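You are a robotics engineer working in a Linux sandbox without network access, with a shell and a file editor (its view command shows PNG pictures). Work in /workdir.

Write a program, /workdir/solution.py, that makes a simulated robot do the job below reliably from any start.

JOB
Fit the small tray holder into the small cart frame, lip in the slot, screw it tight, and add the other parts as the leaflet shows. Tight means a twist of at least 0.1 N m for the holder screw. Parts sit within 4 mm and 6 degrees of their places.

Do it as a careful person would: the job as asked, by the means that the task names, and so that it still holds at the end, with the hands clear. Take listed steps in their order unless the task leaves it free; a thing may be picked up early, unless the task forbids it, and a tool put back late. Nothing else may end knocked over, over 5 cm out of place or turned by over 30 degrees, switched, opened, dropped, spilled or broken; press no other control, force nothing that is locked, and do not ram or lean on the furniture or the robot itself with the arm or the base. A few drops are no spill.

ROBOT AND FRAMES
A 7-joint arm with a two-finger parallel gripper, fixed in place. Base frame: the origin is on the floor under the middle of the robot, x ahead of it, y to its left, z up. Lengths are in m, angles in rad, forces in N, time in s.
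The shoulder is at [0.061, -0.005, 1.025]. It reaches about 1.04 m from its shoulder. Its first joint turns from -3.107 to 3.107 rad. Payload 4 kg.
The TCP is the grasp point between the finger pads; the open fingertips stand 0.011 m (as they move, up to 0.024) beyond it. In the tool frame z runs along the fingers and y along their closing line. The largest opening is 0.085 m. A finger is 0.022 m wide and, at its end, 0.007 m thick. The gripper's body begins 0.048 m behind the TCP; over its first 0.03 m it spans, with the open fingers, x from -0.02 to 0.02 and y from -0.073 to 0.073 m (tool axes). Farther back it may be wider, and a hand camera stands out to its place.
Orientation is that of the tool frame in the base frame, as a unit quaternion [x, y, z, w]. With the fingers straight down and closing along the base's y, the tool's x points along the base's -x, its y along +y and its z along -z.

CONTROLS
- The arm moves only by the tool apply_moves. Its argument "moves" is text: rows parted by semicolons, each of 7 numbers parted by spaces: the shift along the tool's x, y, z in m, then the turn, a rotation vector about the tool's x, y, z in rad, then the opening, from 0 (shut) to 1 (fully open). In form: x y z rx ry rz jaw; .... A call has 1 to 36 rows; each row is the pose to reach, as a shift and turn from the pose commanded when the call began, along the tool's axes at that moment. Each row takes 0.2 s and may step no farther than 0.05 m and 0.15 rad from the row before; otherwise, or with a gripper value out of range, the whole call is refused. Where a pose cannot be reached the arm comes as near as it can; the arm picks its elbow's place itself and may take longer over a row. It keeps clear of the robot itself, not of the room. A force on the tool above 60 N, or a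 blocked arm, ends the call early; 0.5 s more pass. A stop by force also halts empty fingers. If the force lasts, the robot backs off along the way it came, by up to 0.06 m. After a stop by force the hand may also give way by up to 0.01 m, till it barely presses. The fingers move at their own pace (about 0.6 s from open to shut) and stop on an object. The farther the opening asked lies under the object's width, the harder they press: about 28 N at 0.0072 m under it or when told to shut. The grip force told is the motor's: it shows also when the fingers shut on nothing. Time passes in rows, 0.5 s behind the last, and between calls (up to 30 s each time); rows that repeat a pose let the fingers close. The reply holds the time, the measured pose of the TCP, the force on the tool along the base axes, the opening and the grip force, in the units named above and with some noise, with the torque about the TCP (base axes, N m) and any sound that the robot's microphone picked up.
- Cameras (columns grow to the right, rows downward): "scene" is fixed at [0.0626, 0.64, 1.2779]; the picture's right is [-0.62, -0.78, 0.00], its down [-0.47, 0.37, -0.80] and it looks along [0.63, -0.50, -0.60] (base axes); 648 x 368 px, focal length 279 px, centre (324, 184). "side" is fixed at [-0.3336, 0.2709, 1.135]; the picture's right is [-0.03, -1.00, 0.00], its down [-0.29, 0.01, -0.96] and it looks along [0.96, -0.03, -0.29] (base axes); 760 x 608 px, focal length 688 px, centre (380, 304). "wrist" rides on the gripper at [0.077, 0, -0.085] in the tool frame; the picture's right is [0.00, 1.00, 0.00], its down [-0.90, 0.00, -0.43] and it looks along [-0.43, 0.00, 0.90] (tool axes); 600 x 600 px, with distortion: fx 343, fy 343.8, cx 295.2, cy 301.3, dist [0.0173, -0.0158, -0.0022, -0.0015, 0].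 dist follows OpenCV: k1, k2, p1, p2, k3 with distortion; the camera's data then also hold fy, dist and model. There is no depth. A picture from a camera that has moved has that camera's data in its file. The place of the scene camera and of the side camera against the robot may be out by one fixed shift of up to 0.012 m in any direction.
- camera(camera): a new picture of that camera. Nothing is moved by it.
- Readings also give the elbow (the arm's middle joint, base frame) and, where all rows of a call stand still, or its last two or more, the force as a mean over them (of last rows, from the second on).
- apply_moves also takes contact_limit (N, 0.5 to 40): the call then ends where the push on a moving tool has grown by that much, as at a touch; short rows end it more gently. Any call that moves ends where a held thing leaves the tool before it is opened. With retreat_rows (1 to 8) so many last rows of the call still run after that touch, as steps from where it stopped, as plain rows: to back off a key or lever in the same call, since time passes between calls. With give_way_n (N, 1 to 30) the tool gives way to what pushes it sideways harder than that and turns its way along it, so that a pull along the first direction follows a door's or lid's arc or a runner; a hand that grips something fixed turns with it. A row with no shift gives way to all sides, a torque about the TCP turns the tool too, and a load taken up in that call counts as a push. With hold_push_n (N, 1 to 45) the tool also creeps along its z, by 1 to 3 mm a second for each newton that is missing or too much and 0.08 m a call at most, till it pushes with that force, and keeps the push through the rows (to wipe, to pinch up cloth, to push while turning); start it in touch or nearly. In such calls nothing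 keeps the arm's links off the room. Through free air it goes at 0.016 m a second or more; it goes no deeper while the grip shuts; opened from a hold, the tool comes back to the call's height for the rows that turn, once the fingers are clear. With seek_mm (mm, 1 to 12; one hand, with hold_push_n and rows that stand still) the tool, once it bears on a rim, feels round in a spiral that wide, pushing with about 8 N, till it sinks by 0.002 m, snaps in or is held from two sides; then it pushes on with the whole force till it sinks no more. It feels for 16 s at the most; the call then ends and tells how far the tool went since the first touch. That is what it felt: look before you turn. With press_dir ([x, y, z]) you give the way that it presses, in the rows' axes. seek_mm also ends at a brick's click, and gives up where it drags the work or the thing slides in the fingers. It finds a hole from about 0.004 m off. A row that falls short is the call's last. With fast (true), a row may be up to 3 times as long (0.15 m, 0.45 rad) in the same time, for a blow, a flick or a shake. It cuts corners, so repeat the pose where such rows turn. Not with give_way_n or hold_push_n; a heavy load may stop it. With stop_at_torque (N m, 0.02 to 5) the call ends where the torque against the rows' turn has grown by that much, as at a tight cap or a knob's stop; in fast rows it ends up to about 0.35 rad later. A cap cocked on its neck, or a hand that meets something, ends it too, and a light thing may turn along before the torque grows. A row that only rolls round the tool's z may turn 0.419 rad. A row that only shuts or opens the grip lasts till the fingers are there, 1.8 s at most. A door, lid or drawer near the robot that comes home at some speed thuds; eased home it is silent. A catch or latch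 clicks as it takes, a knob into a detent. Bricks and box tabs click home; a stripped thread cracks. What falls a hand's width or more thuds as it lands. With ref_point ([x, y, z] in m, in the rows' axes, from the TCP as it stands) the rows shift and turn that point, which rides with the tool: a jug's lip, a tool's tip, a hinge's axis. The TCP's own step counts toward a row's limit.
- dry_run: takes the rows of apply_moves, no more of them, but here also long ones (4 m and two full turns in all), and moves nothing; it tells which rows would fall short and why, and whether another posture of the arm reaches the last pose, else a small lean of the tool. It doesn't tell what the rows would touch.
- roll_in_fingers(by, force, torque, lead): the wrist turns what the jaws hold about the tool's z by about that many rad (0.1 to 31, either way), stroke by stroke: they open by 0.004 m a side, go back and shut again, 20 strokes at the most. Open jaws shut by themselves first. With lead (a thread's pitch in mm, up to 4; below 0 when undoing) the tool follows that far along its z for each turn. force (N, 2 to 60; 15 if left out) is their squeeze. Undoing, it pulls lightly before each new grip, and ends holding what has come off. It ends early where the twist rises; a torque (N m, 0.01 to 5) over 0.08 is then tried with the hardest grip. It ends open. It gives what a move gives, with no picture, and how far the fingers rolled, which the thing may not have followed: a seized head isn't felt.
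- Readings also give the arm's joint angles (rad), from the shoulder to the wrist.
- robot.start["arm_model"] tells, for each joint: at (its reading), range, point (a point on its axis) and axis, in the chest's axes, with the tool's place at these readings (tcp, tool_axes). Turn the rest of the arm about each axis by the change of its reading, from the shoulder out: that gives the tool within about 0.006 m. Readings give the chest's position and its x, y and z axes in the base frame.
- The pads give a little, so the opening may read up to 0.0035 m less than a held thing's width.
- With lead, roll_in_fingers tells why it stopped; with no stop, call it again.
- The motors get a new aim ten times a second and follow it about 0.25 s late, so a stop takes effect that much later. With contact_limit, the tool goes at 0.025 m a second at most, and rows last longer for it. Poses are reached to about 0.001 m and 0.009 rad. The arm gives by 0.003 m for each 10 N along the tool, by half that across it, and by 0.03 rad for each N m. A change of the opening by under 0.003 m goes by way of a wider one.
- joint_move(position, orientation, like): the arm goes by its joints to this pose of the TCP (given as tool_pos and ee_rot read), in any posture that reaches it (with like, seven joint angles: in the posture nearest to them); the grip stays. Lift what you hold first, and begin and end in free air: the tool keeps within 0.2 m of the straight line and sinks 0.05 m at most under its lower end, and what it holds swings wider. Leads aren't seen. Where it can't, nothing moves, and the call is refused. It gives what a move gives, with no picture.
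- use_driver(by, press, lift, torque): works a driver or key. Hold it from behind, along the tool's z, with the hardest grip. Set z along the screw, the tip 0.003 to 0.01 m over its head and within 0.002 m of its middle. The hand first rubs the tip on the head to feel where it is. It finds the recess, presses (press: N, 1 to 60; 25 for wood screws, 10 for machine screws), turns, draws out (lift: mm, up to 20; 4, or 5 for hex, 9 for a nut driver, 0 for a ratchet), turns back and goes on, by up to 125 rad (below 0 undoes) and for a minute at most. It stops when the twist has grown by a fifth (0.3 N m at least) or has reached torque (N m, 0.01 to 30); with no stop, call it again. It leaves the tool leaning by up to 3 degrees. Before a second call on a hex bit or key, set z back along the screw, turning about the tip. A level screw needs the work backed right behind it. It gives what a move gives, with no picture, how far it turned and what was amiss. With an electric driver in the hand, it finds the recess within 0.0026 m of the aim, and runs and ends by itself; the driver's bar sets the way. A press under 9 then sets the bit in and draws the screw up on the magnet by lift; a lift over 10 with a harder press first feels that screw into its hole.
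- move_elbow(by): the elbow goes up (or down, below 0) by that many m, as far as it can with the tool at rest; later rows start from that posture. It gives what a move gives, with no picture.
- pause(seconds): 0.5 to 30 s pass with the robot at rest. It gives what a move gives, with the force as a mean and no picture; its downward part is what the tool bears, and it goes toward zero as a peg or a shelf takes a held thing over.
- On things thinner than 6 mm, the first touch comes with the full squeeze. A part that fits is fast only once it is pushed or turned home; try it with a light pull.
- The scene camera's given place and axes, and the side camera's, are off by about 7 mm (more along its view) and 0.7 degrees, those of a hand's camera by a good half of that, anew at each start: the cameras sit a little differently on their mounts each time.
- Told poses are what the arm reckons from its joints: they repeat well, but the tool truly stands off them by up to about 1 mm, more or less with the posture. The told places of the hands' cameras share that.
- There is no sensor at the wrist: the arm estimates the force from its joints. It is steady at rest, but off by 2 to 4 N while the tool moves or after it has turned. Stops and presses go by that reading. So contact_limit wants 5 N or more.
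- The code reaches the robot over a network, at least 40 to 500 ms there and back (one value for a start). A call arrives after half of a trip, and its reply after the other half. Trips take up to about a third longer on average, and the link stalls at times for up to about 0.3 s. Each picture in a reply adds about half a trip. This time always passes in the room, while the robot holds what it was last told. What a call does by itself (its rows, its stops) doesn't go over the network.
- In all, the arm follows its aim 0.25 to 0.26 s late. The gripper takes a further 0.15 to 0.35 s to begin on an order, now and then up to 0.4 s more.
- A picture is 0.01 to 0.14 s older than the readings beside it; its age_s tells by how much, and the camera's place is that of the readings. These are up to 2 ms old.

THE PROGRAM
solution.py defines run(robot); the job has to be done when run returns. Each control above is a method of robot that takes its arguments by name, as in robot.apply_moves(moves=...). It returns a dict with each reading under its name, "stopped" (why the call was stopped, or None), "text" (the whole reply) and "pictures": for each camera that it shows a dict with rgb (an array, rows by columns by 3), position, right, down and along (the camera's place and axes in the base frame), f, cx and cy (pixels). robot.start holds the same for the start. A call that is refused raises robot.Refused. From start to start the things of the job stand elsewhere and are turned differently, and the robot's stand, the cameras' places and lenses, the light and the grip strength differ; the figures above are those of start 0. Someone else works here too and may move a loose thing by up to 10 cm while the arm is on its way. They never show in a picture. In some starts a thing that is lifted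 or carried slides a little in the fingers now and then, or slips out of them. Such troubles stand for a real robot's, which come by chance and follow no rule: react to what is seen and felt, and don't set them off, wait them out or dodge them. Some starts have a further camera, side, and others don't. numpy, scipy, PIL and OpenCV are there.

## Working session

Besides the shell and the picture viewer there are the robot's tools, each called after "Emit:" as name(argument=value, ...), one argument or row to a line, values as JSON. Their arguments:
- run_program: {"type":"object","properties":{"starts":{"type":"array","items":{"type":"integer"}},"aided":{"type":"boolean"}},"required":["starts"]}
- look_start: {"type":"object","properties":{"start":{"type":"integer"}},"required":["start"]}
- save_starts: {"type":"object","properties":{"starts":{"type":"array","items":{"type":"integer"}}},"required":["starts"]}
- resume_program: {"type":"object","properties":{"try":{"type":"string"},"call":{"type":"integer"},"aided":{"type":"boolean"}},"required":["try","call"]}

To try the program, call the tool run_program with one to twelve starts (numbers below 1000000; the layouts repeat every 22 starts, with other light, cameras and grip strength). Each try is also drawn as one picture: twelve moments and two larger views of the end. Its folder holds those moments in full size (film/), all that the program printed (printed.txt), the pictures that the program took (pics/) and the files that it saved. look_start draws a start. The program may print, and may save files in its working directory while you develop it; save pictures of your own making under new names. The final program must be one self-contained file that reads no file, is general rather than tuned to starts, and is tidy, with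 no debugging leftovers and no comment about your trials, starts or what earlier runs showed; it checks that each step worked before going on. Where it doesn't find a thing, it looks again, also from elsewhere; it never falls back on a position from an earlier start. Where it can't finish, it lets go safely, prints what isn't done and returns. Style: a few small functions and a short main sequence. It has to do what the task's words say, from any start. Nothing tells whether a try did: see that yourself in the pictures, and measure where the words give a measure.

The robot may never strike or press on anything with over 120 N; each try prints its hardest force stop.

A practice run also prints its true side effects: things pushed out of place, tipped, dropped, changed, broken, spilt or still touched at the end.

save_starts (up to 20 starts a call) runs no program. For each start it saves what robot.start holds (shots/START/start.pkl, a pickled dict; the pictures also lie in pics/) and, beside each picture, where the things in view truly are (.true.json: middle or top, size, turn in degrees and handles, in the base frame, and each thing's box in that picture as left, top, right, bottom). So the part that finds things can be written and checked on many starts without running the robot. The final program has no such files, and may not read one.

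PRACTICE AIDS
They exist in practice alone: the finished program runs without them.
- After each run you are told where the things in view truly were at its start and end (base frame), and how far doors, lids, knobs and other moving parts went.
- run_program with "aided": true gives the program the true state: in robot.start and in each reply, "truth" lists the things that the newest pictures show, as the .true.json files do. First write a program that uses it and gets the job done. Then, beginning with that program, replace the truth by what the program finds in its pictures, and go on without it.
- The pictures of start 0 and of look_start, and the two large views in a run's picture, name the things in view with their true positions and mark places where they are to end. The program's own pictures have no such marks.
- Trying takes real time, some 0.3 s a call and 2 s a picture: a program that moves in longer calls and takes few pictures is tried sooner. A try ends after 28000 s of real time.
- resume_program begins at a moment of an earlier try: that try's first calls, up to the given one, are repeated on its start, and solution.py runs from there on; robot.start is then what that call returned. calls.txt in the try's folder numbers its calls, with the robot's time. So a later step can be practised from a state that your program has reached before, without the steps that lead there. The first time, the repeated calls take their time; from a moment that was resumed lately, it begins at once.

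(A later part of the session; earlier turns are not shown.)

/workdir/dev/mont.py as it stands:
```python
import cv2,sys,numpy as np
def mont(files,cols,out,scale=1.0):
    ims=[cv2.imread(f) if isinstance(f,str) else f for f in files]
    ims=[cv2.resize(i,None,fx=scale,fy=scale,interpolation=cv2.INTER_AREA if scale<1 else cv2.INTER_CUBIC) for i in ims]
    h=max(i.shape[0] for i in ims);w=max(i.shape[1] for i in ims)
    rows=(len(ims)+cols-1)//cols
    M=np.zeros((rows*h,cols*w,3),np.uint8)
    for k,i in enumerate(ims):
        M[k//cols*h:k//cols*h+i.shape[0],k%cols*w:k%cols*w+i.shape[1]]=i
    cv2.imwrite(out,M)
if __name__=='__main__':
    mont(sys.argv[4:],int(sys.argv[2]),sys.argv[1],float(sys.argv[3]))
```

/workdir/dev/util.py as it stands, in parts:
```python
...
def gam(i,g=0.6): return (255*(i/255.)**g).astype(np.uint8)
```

View /tmp/m1.png

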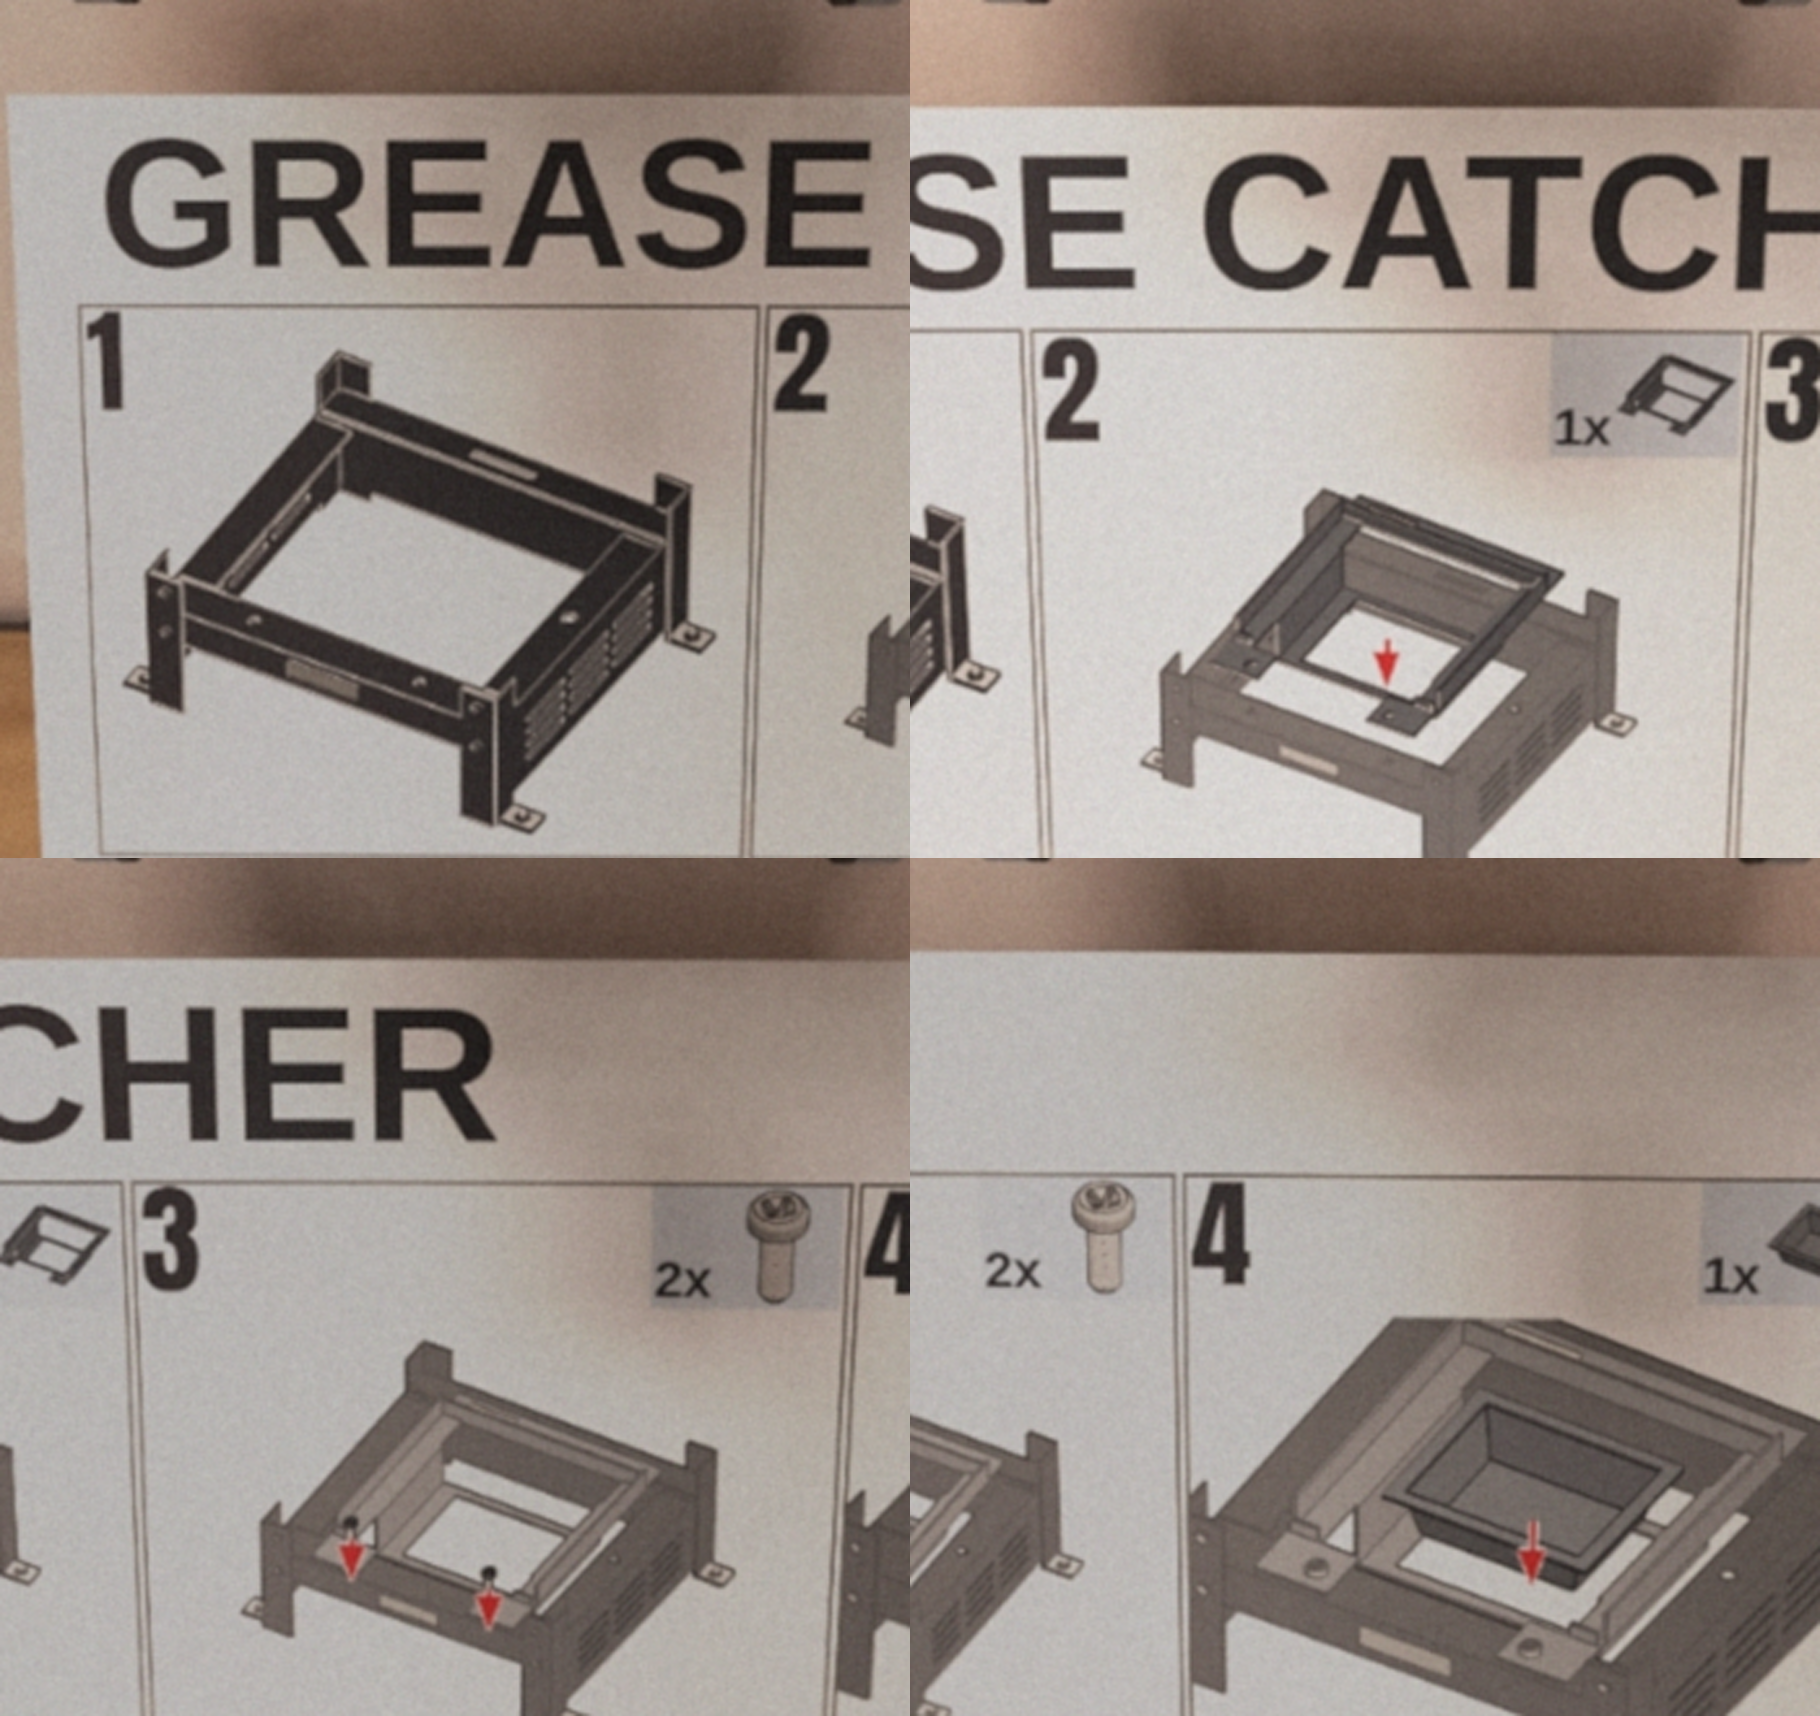

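View /tmp/m2.png

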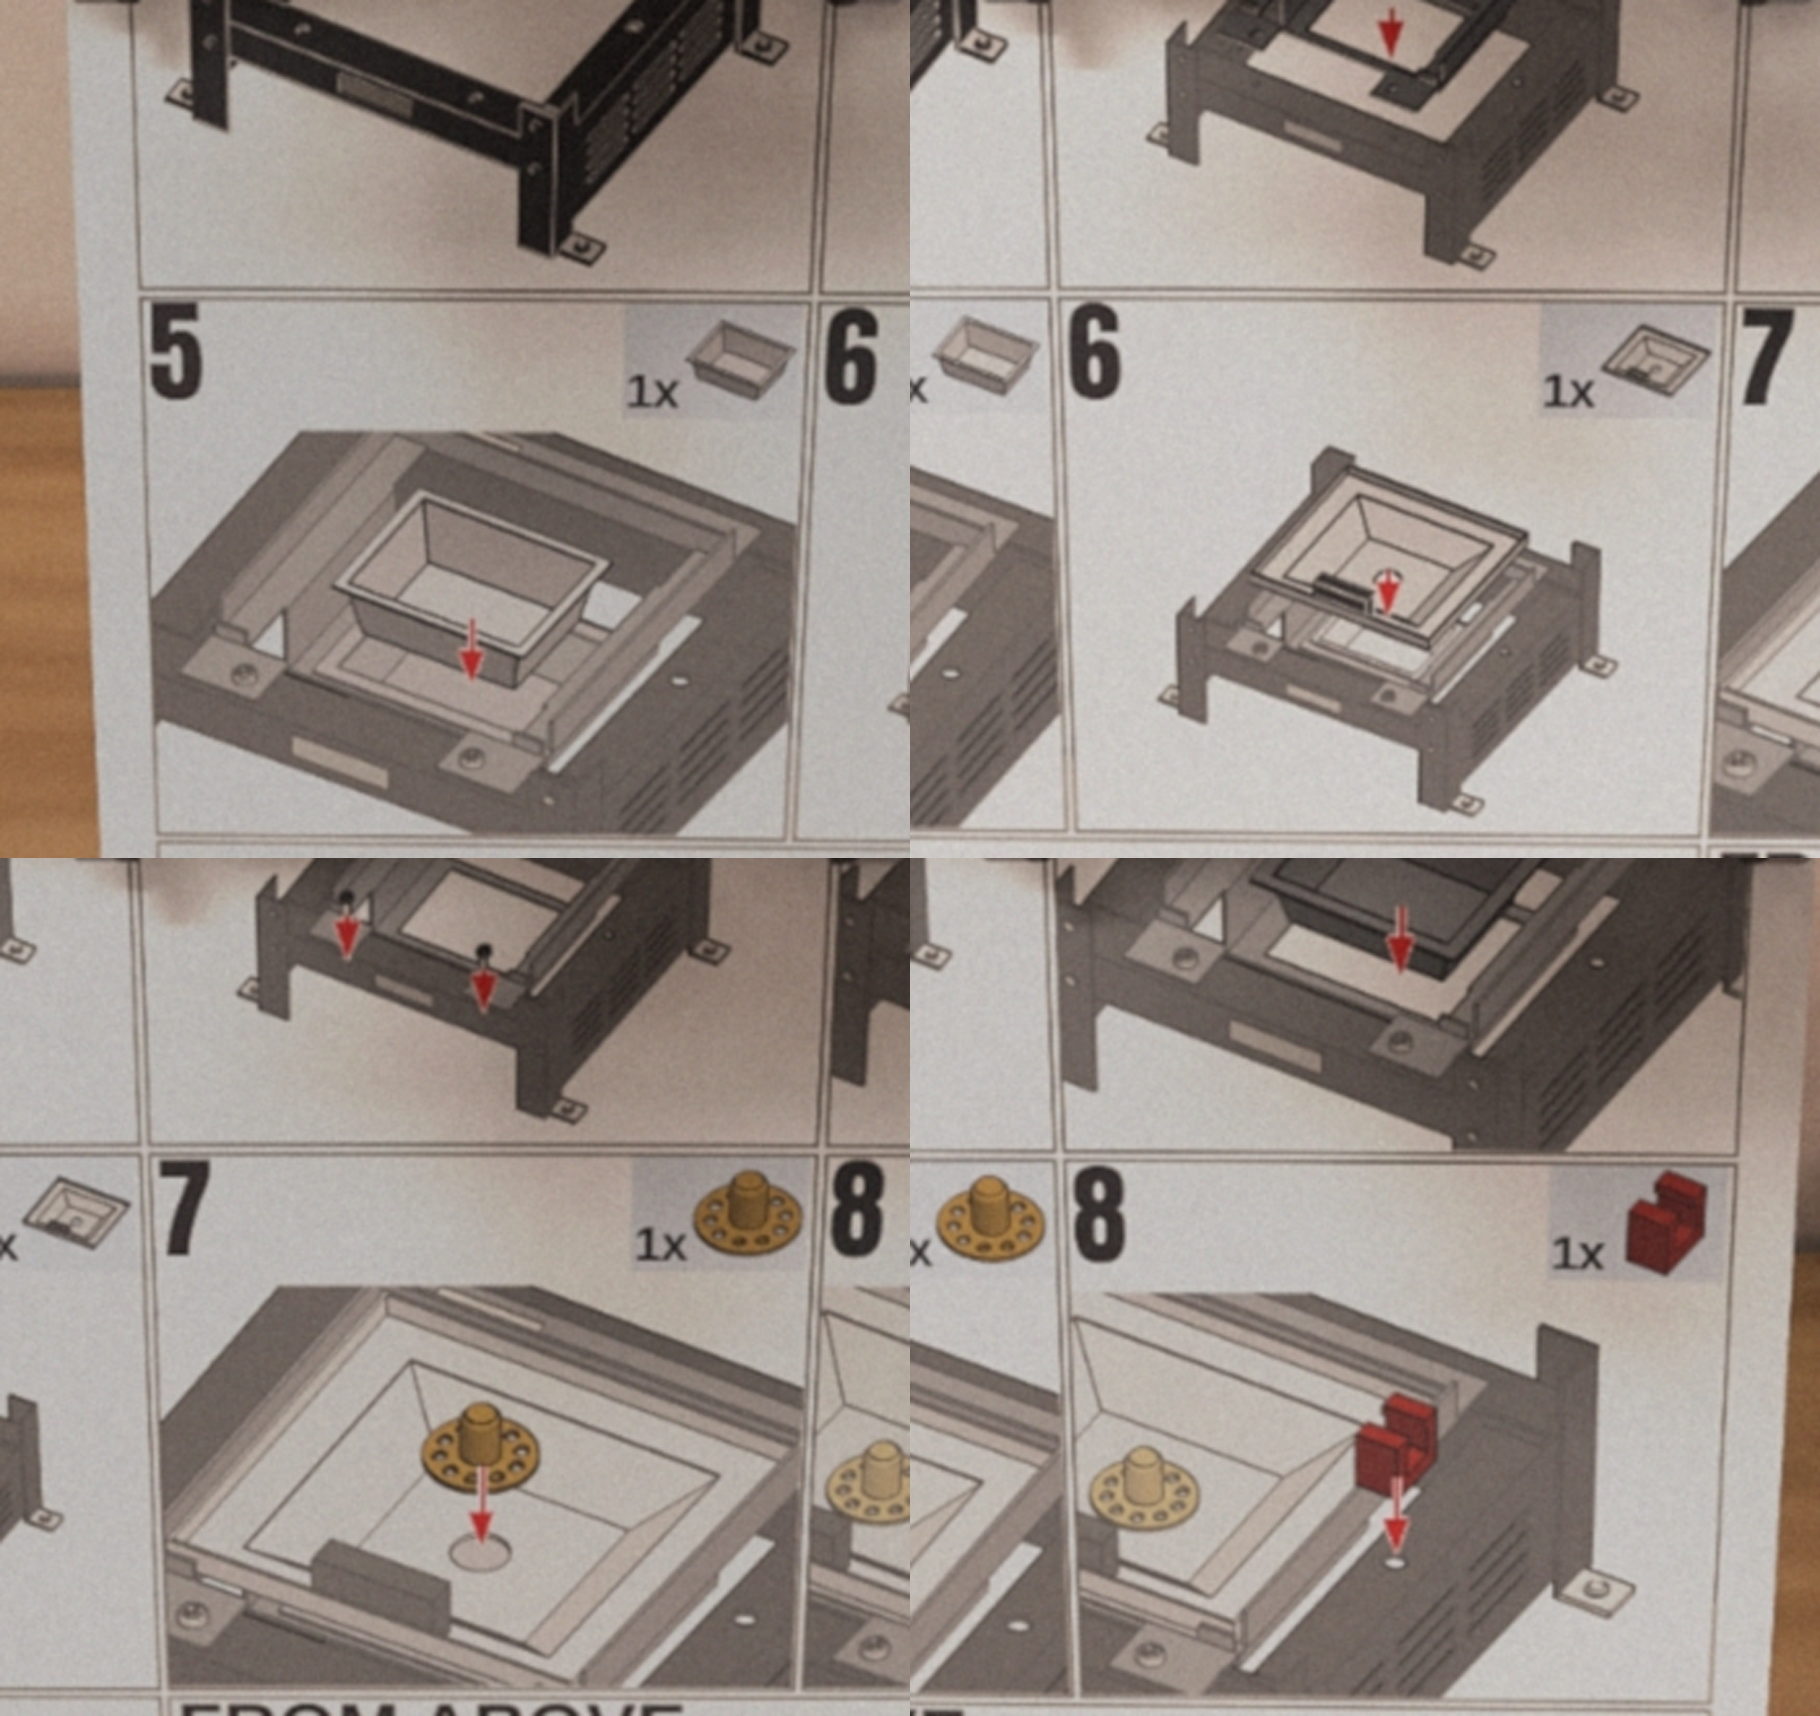

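View /tmp/m3.png

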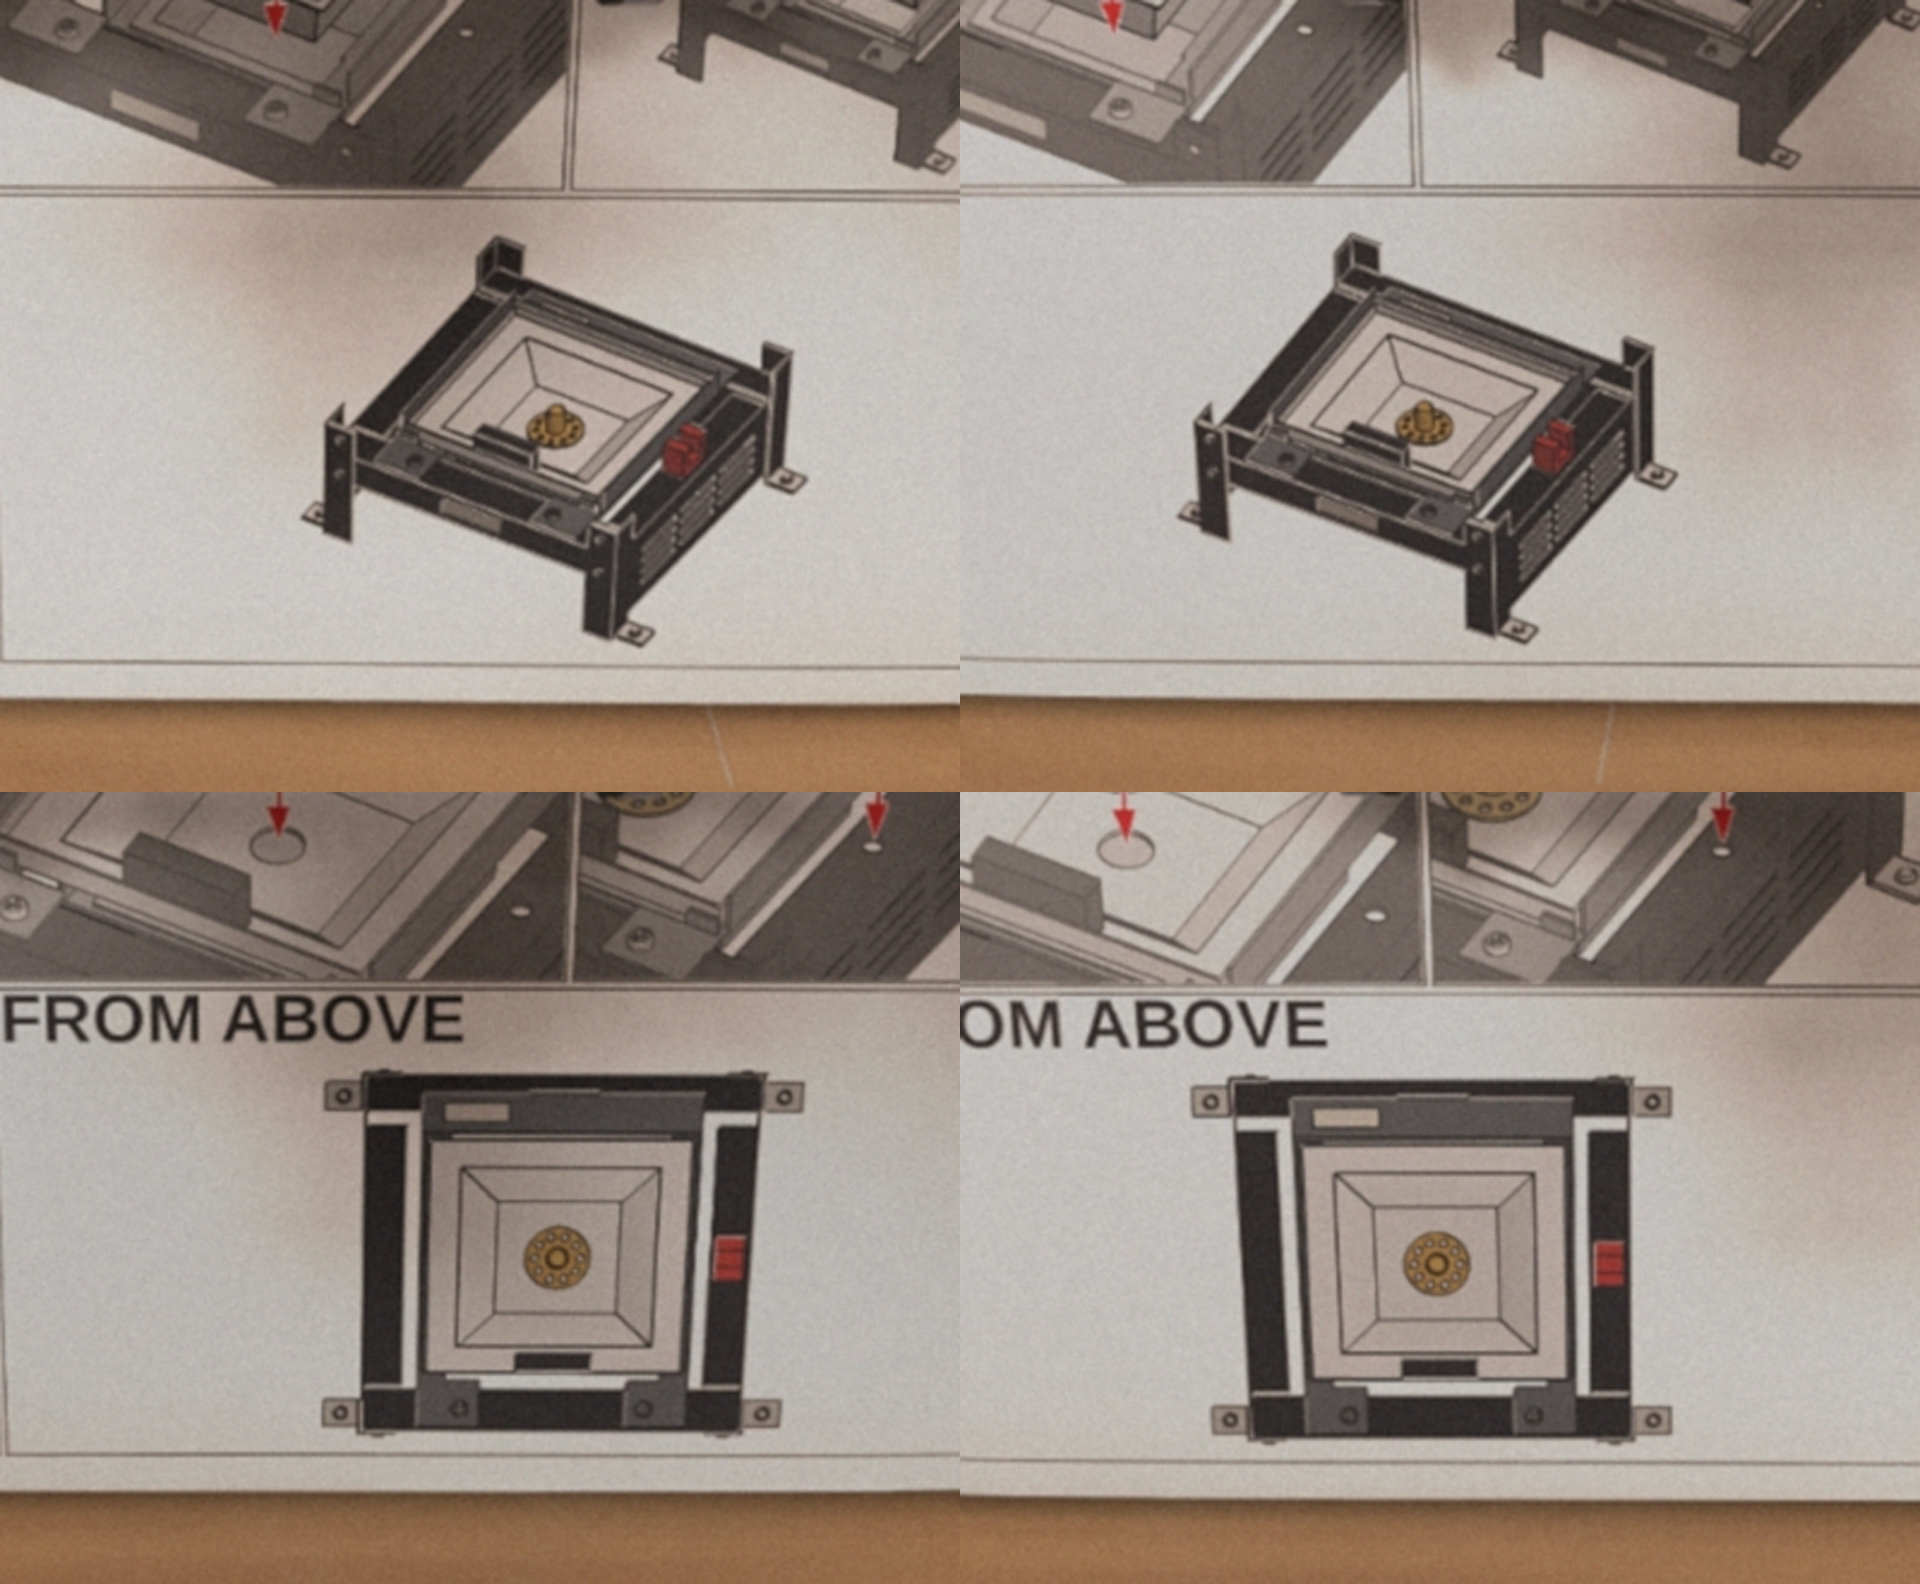

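```bash
cd /workdir; cat > dev/base.py <<'E'
import numpy as np, cv2, json, pickle, time
from scipy.spatial.transform import Rotation as Rot
CAM_P=np.array([0.077,0,-0.085]); 
_a=np.array([-0.4284,0,0.9036]); CAM_R=np.stack([[0,1,0],np.cross(_a,[0,1,0]),_a],1)
def wrap(a): return (a+np.pi)%(2*np.pi)-np.pi
def Rz(a): return Rot.from_rotvec([0,0,a]).as_matrix()
def RV(v): return Rot.from_rotvec(v).as_matrix()
FLIP=np.diag([1.,-1,-1])
def down(h): return Rz(h)@FLIP   # h: heading of tool x (camera side)
def split(R):
    q=Rot.from_matrix(R@FLIP).as_quat(); h=wrap(2*np.arctan2(q[2],q[3]))
    return h,Rot.from_matrix(down(h).T@R).as_rotvec()
def az(p): return np.arctan2(p[1]+0.005,p[0]-0.061)
class Arm:
    def __init__(s,robot):
        s.r=robot; s.take(robot.start if 'tool_pos' in robot.start else robot.pause(seconds=0.5)); s.v=True
    def take(s,o):
        s.o=o; s.p=np.array(o['tool_pos']); s.R=Rot.from_quat(o['ee_rot']).as_matrix(); 
        if not hasattr(s,'jaw'): s.jaw=min(1,o['grip_width']/0.085) if o['gripper_force']<1 else 0.0
        return o
    def send(s,poses,**kw):
        rows=[list(s.R.T@(p-s.p))+list(Rot.from_matrix(s.R.T@R).as_rotvec())+[s.jaw] for p,R in poses]
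        return s.take(s.r.apply_moves(moves=';'.join(' '.join('%.5f'%v for v in r) for r in rows),**kw))
    def go(s,p=None,R=None,jaw=None,step=0.04,**kw):
        p=s.p.copy() if p is None else np.array(p,float); R=s.R.copy() if R is None else R
        if jaw is not None: s.jaw=jaw
        while True:
            h0,t0=split(s.R); h1,t1=split(R)
            q7=s.o['joint angles'][6]; r0=q7+wrap(h0-az(s.p)-q7); h0=az(s.p)+r0; h1=az(p)+wrap(h1-az(p))
            if abs(wrap(h1-h0))<0.05: h1=h0+wrap(h1-h0)
            n=max(1,int(np.ceil(max(np.linalg.norm(p-s.p)/step,np.hypot(h1-h0,np.linalg.norm(t1-t0))/0.125))))
            poses=[(s.p+(p-s.p)*u,down(h0+(h1-h0)*u)@RV(t0+(t1-t0)*u)) for u in np.arange(1,n+1)/n]
            o=s.send(poses[:22]+([poses[-1]] if n<=22 else []),**kw)
            if n<=22 or o['stopped']: break
        if s.v: print('go',np.round(p,4),'err',np.round((s.p-p)*1000,1),np.round(Rot.from_matrix(s.R.T@R).magnitude(),3),o['stopped'],o['ft_force'],o['wrist_torque'],o['grip_width'],o['gripper_force'],np.round(o['joint angles'],2))
        return o
    def pic(s,c='wrist'):
        o=s.r.camera(camera=c); return o
    def home(s,p,h):
        a=az(p); s.take(s.r.joint_move(position=list(map(float,p)),orientation=list(map(float,Rot.from_matrix(down(h)).as_quat())),like=[float(a),0.3,0,1.4,0,1.4,float(wrap(h-a))])); print(s.o['text'])
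def look(target,dist,h,pitch,up=0.0):
    """camera on side h of target, line of sight pitch from straight down; target appears `up` rad above picture centre"""
    hv=np.array([np.cos(h),np.sin(h),0]); c=np.array(target)+dist*(hv*np.sin(pitch)+[0,0,np.cos(pitch)])
    R=down(h)@RV([0,-(pitch+up-0.4428),0])
    return c-R@CAM_P,R
E
cat dev/base.py > solution.py; cat >> solution.py <<'E'
def run(robot):
    a=Arm(robot); D=np.radians
    a.home([0.45,0.04,1.05],0)
    def shots(name,t,dist,views):
        for h,pi in views:
            p,R=look(t,dist,D(h),D(pi),0.3); a.go(p,R); a.pic(); print(name,h,pi)
    shots('frame',[0.49,0.04,0.81],0.3,[(0,0),(-90,0),(-165,0),(-165,35),(-90,35),(90,35),(90,0),(165,0),(0,30)])
    shots('holder',[0.406,0.334,0.769],0.25,[(0,0),(0,45),(95,45),(95,0),(185,0),(185,45),(185,75),(140,60)])
    a.go([0.406,0.334,1.0],down(D(140)))
    shots('holder',[0.406,0.334,0.769],0.25,[(-85,0),(-85,35)])
    a.go([0.45,0.,1.0],down(0))
    shots('tray',[0.575,-0.264,0.763],0.2,[(0,0),(-90,0),(-90,45),(-180,40),(-180,0)])
    shots('cup',[0.37,-0.215,0.76],0.17,[(-155,0),(-155,60),(-155,30),(-65,30),(25,0)])
    shots('foil',[0.32,-0.361,0.76],0.17,[(25,0),(-65,0),(-65,45),(-155,45),(-155,70)])
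    a.go([0.35,-0.3,1.0],down(-1))
E
python3 - <<'E'
import sys; sys.path.insert(0,'dev')
from base import *
for pi in (0,30,45,60,75):
    p,R=look([0,0,0.76],0.17,0,np.radians(pi),0.3); print(pi,p.round(3),R[:,2].round(2),(R@CAM_R)[:,2].round(2))
E
```

```text
0 [-0.064  0.     0.835] [ 0.14  0.   -0.99] [-0.3   0.   -0.96]
30 [-0.018  0.     0.857] [-0.37  0.   -0.93] [-0.73  0.   -0.68]
45 [0.008 0.    0.858] [-0.6  0.  -0.8] [-0.88  0.   -0.47]
60 [0.033 0.    0.853] [-0.79  0.   -0.62] [-0.98  0.   -0.22]
75 [0.056 0.    0.841] [-0.92  0.   -0.39] [-1.    0.    0.04]
```

Emit:
run_program(
  starts=[10],
  aided=true,
)

```text
start 10: the program ran to its end; ended at 135 s after 75 calls; force stops 0; side effects: none; picture: runs/005_start10/film.png
truly, at the start (base frame, m): small tray holder middle [0.406, 0.334, 0.769], turned -85.0 degrees; grease cup middle [0.37, -0.215, 0.755], turned 115.0 degrees; foil insert middle [0.32, -0.361, 0.756], turned -65.0 degrees; small drip tray middle [0.575, -0.264, 0.763], turned 178.0 degrees; drain strainer middle [0.622, 0.126, 0.754], turned 5.0 degrees; holder screw middle [0.327, 0.092, 0.751], turned 14.0 degrees; holder screw middle [0.488, 0.088, 0.751], turned 43.0 degrees; hose clip middle [0.745, 0.313, 0.757], turned 63.0 degrees; grease catcher leaflet middle [0.818, 0.044, 0.873], turned -90.0 degrees
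truly, at the end (base frame, m): small tray holder middle [0.406, 0.334, 0.769], turned -85.0 degrees; grease cup middle [0.37, -0.215, 0.755], turned 115.0 degrees; foil insert middle [0.32, -0.361, 0.756], turned -65.0 degrees; small drip tray middle [0.575, -0.264, 0.763], turned 178.0 degrees; holder screw middle [0.327, 0.092, 0.751], turned 14.0 degrees; holder screw middle [0.488, 0.088, 0.751], turned 43.0 degrees; hose clip middle [0.745, 0.313, 0.757], turned 63.0 degrees
0 [-0.55  0.61  0.06  1.64 -0.16  0.78  0.7 ]
tray 0 0
go [ 0.575  -0.1999  0.8679] err [ 0.   0.8 -0.5] 0.008 None [-0.1, 2.7, 0.6] [-0.36, -0.48, -0.08] 0.0851 0.1 [ 0.06  0.77  0.63  1.45 -0.34  1.   -0.98]
tray -90 0
go [ 0.575  -0.2928  0.8825] err [-0.3 -0.3  0.5] 0.002 None [0.5, 3.0, -0.7] [-0.13, -0.16, 0.1] 0.0851 0.1 [-0.69  1.2   0.29  0.53 -0.72  1.91 -0.78]
tray -90 45
go [ 0.5567 -0.264   0.8846] err [-0.5 -0.2  0. ] 0.007 None [0.3, 0.7, 0.4] [-0.07, -0.02, 0.03] 0.0851 0.1 [-0.32  0.58  0.5   1.9  -1.25  0.65 -1.43]
tray -180 40
go [ 0.6391 -0.264   0.8679] err [ 0.8  0.7 -0.7] 0.012 None [0.7, -0.9, -0.1] [0.17, 0.13, 0.08] 0.0851 0.0 [-0.17  1.14  0.86  0.69 -0.66  1.63 -2.46]
tray -180 0
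go [ 0.4281 -0.1879  0.8349] err [ 0.6  0.7 -1.1] 0.01 None [1.3, 1.0, 0.1] [-0.11, 0.07, 0.06] 0.0851 0.0 [ 0.16  0.71  0.86  1.86 -0.52  0.92 -1.78]
cup -155 0
go [ 0.3403 -0.2289  0.853 ] err [-0.2 -1.1  0.5] 0.003 None [1.5, 2.9, -1.4] [0.01, -0.09, -0.17] 0.0851 0.1 [-1.29  0.68  0.14  2.23 -1.19  1.06 -0.23]
cup -155 60
go [ 0.3864 -0.2074  0.8569] err [ 0.2  0.4 -0.3] 0.003 None [2.8, 1.5, 2.1] [-0.21, 0.41, 0.03] 0.0851 0.1 [-0.56  0.43  0.39  2.17 -0.9   0.7  -1.04]
cup -155 30
go [ 0.3624 -0.1986  0.8569] err [-0.2 -0.1 -0.2] 0.008 None [0.6, 2.8, 0.4] [-0.3, -0.36, 0.07] 0.0851 0.0 [-0.6   0.62  0.18  1.75 -0.27  1.16 -0.21]
cup -65 30
go [ 0.3119 -0.2421  0.8349] err [0.1 0.4 0.5] 0.008 None [1.0, 3.2, -1.3] [-0.38, -0.25, -0.04] 0.0851 0.0 [-1.12  0.44 -0.3   2.16  0.    0.52  1.28]
cup 25 0
go [ 0.2619 -0.3881  0.8349] err [-0.6 -0.3 -0.1] 0.007 None [0.0, 3.4, 0.1] [-0.43, -0.38, -0.24] 0.0851 0.1 [-1.4   0.61 -0.3   1.83  0.03  0.73  1.57]
foil 25 0
go [ 0.2929 -0.3029  0.8349] err [ 0.3  0.1 -0.1] 0.004 None [0.5, 3.2, 0.8] [-0.36, -0.36, -0.16] 0.0851 0.2 [-0.64  0.43  0.32  2.17 -0.24  0.43  0.01]
foil -65 0
go [ 0.3232 -0.3679  0.8583] err [-0.  -0.4 -0.2] 0.005 None [1.3, 4.5, 0.5] [-0.2, -0.19, 0.3] 0.0851 0.0 [-0.91  1.01  0.22  1.03 -0.21  1.76 -0.01]
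foil -65 45
go [ 0.3131 -0.3642  0.8583] err [-1.1  0.7 -0.4] 0.004 None [0.3, 3.2, 0.4] [-0.27, -0.13, -0.25] 0.0851 0.1 [-1.13  0.69  0.39  1.84 -0.96  1.16 -0.61]
foil -155 45
go [ 0.2761 -0.3815  0.8459] err [ 0.6 -0.7  0.8] 0.005 None [3.1, 1.8, 1.2] [0.1, 0.2, 0.01] 0.0851 0.0 [-1.47  0.96  0.26  1.68 -1.04  1.51 -0.35]
foil -155 70
go [ 0.35 -0.3   1.  ] err [1.  0.4 0. ] 0.003 None [0.9, 3.5, -1.8] [-0.39, -0.22, -0.04] 0.0851 0.0 [-0.65  0.3   0.2   1.65 -0.06  1.19 -0.14]
```

```bash
cd /workdir; P=runs/005_start10/pics; ls $P/*wrist.png | xargs -n1 basename | tr '\n' ' '; python3 dev/mont.py /tmp/m.png 3 1 $(ls $P/*wrist.png | sed -n '2,10p');  python3 - <<'E'
import sys; sys.path.insert(0,'dev')
from util import *
from mont import mont
fs=sorted(glob.glob('runs/005_start10/pics/*wrist.png'))[1:]
mont([gam(cv2.imread(f)[:400],.7) for f in fs[0:9]],3,'/tmp/m.png',1.05)
mont([gam(cv2.imread(f)[:400],.8) for f in fs[9:18]],3,'/tmp/m2.png',1.05)
mont([gam(cv2.imread(f)[:400,50:550],.9) for f in fs[19:]],4,'/tmp/m3.png',.95)
E
```

```text
000_wrist.png 004_wrist.png 007_wrist.png 009_wrist.png 012_wrist.png 014_wrist.png 018_wrist.png 020_wrist.png 023_wrist.png 027_wrist.png 029_wrist.png 032_wrist.png 034_wrist.png 037_wrist.png 039_wrist.png 042_wrist.png 044_wrist.png 047_wrist.png 052_wrist.png 055_wrist.png 059_wrist.png 061_wrist.png 064_wrist.png 066_wrist.png 069_wrist.png 071_wrist.png 074_wrist.png 076_wrist.png 079_wrist.png 081_wrist.png 084_wrist.png 086_wrist.png 089_wrist.png 091_wrist.png 093_wrist.png 
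```

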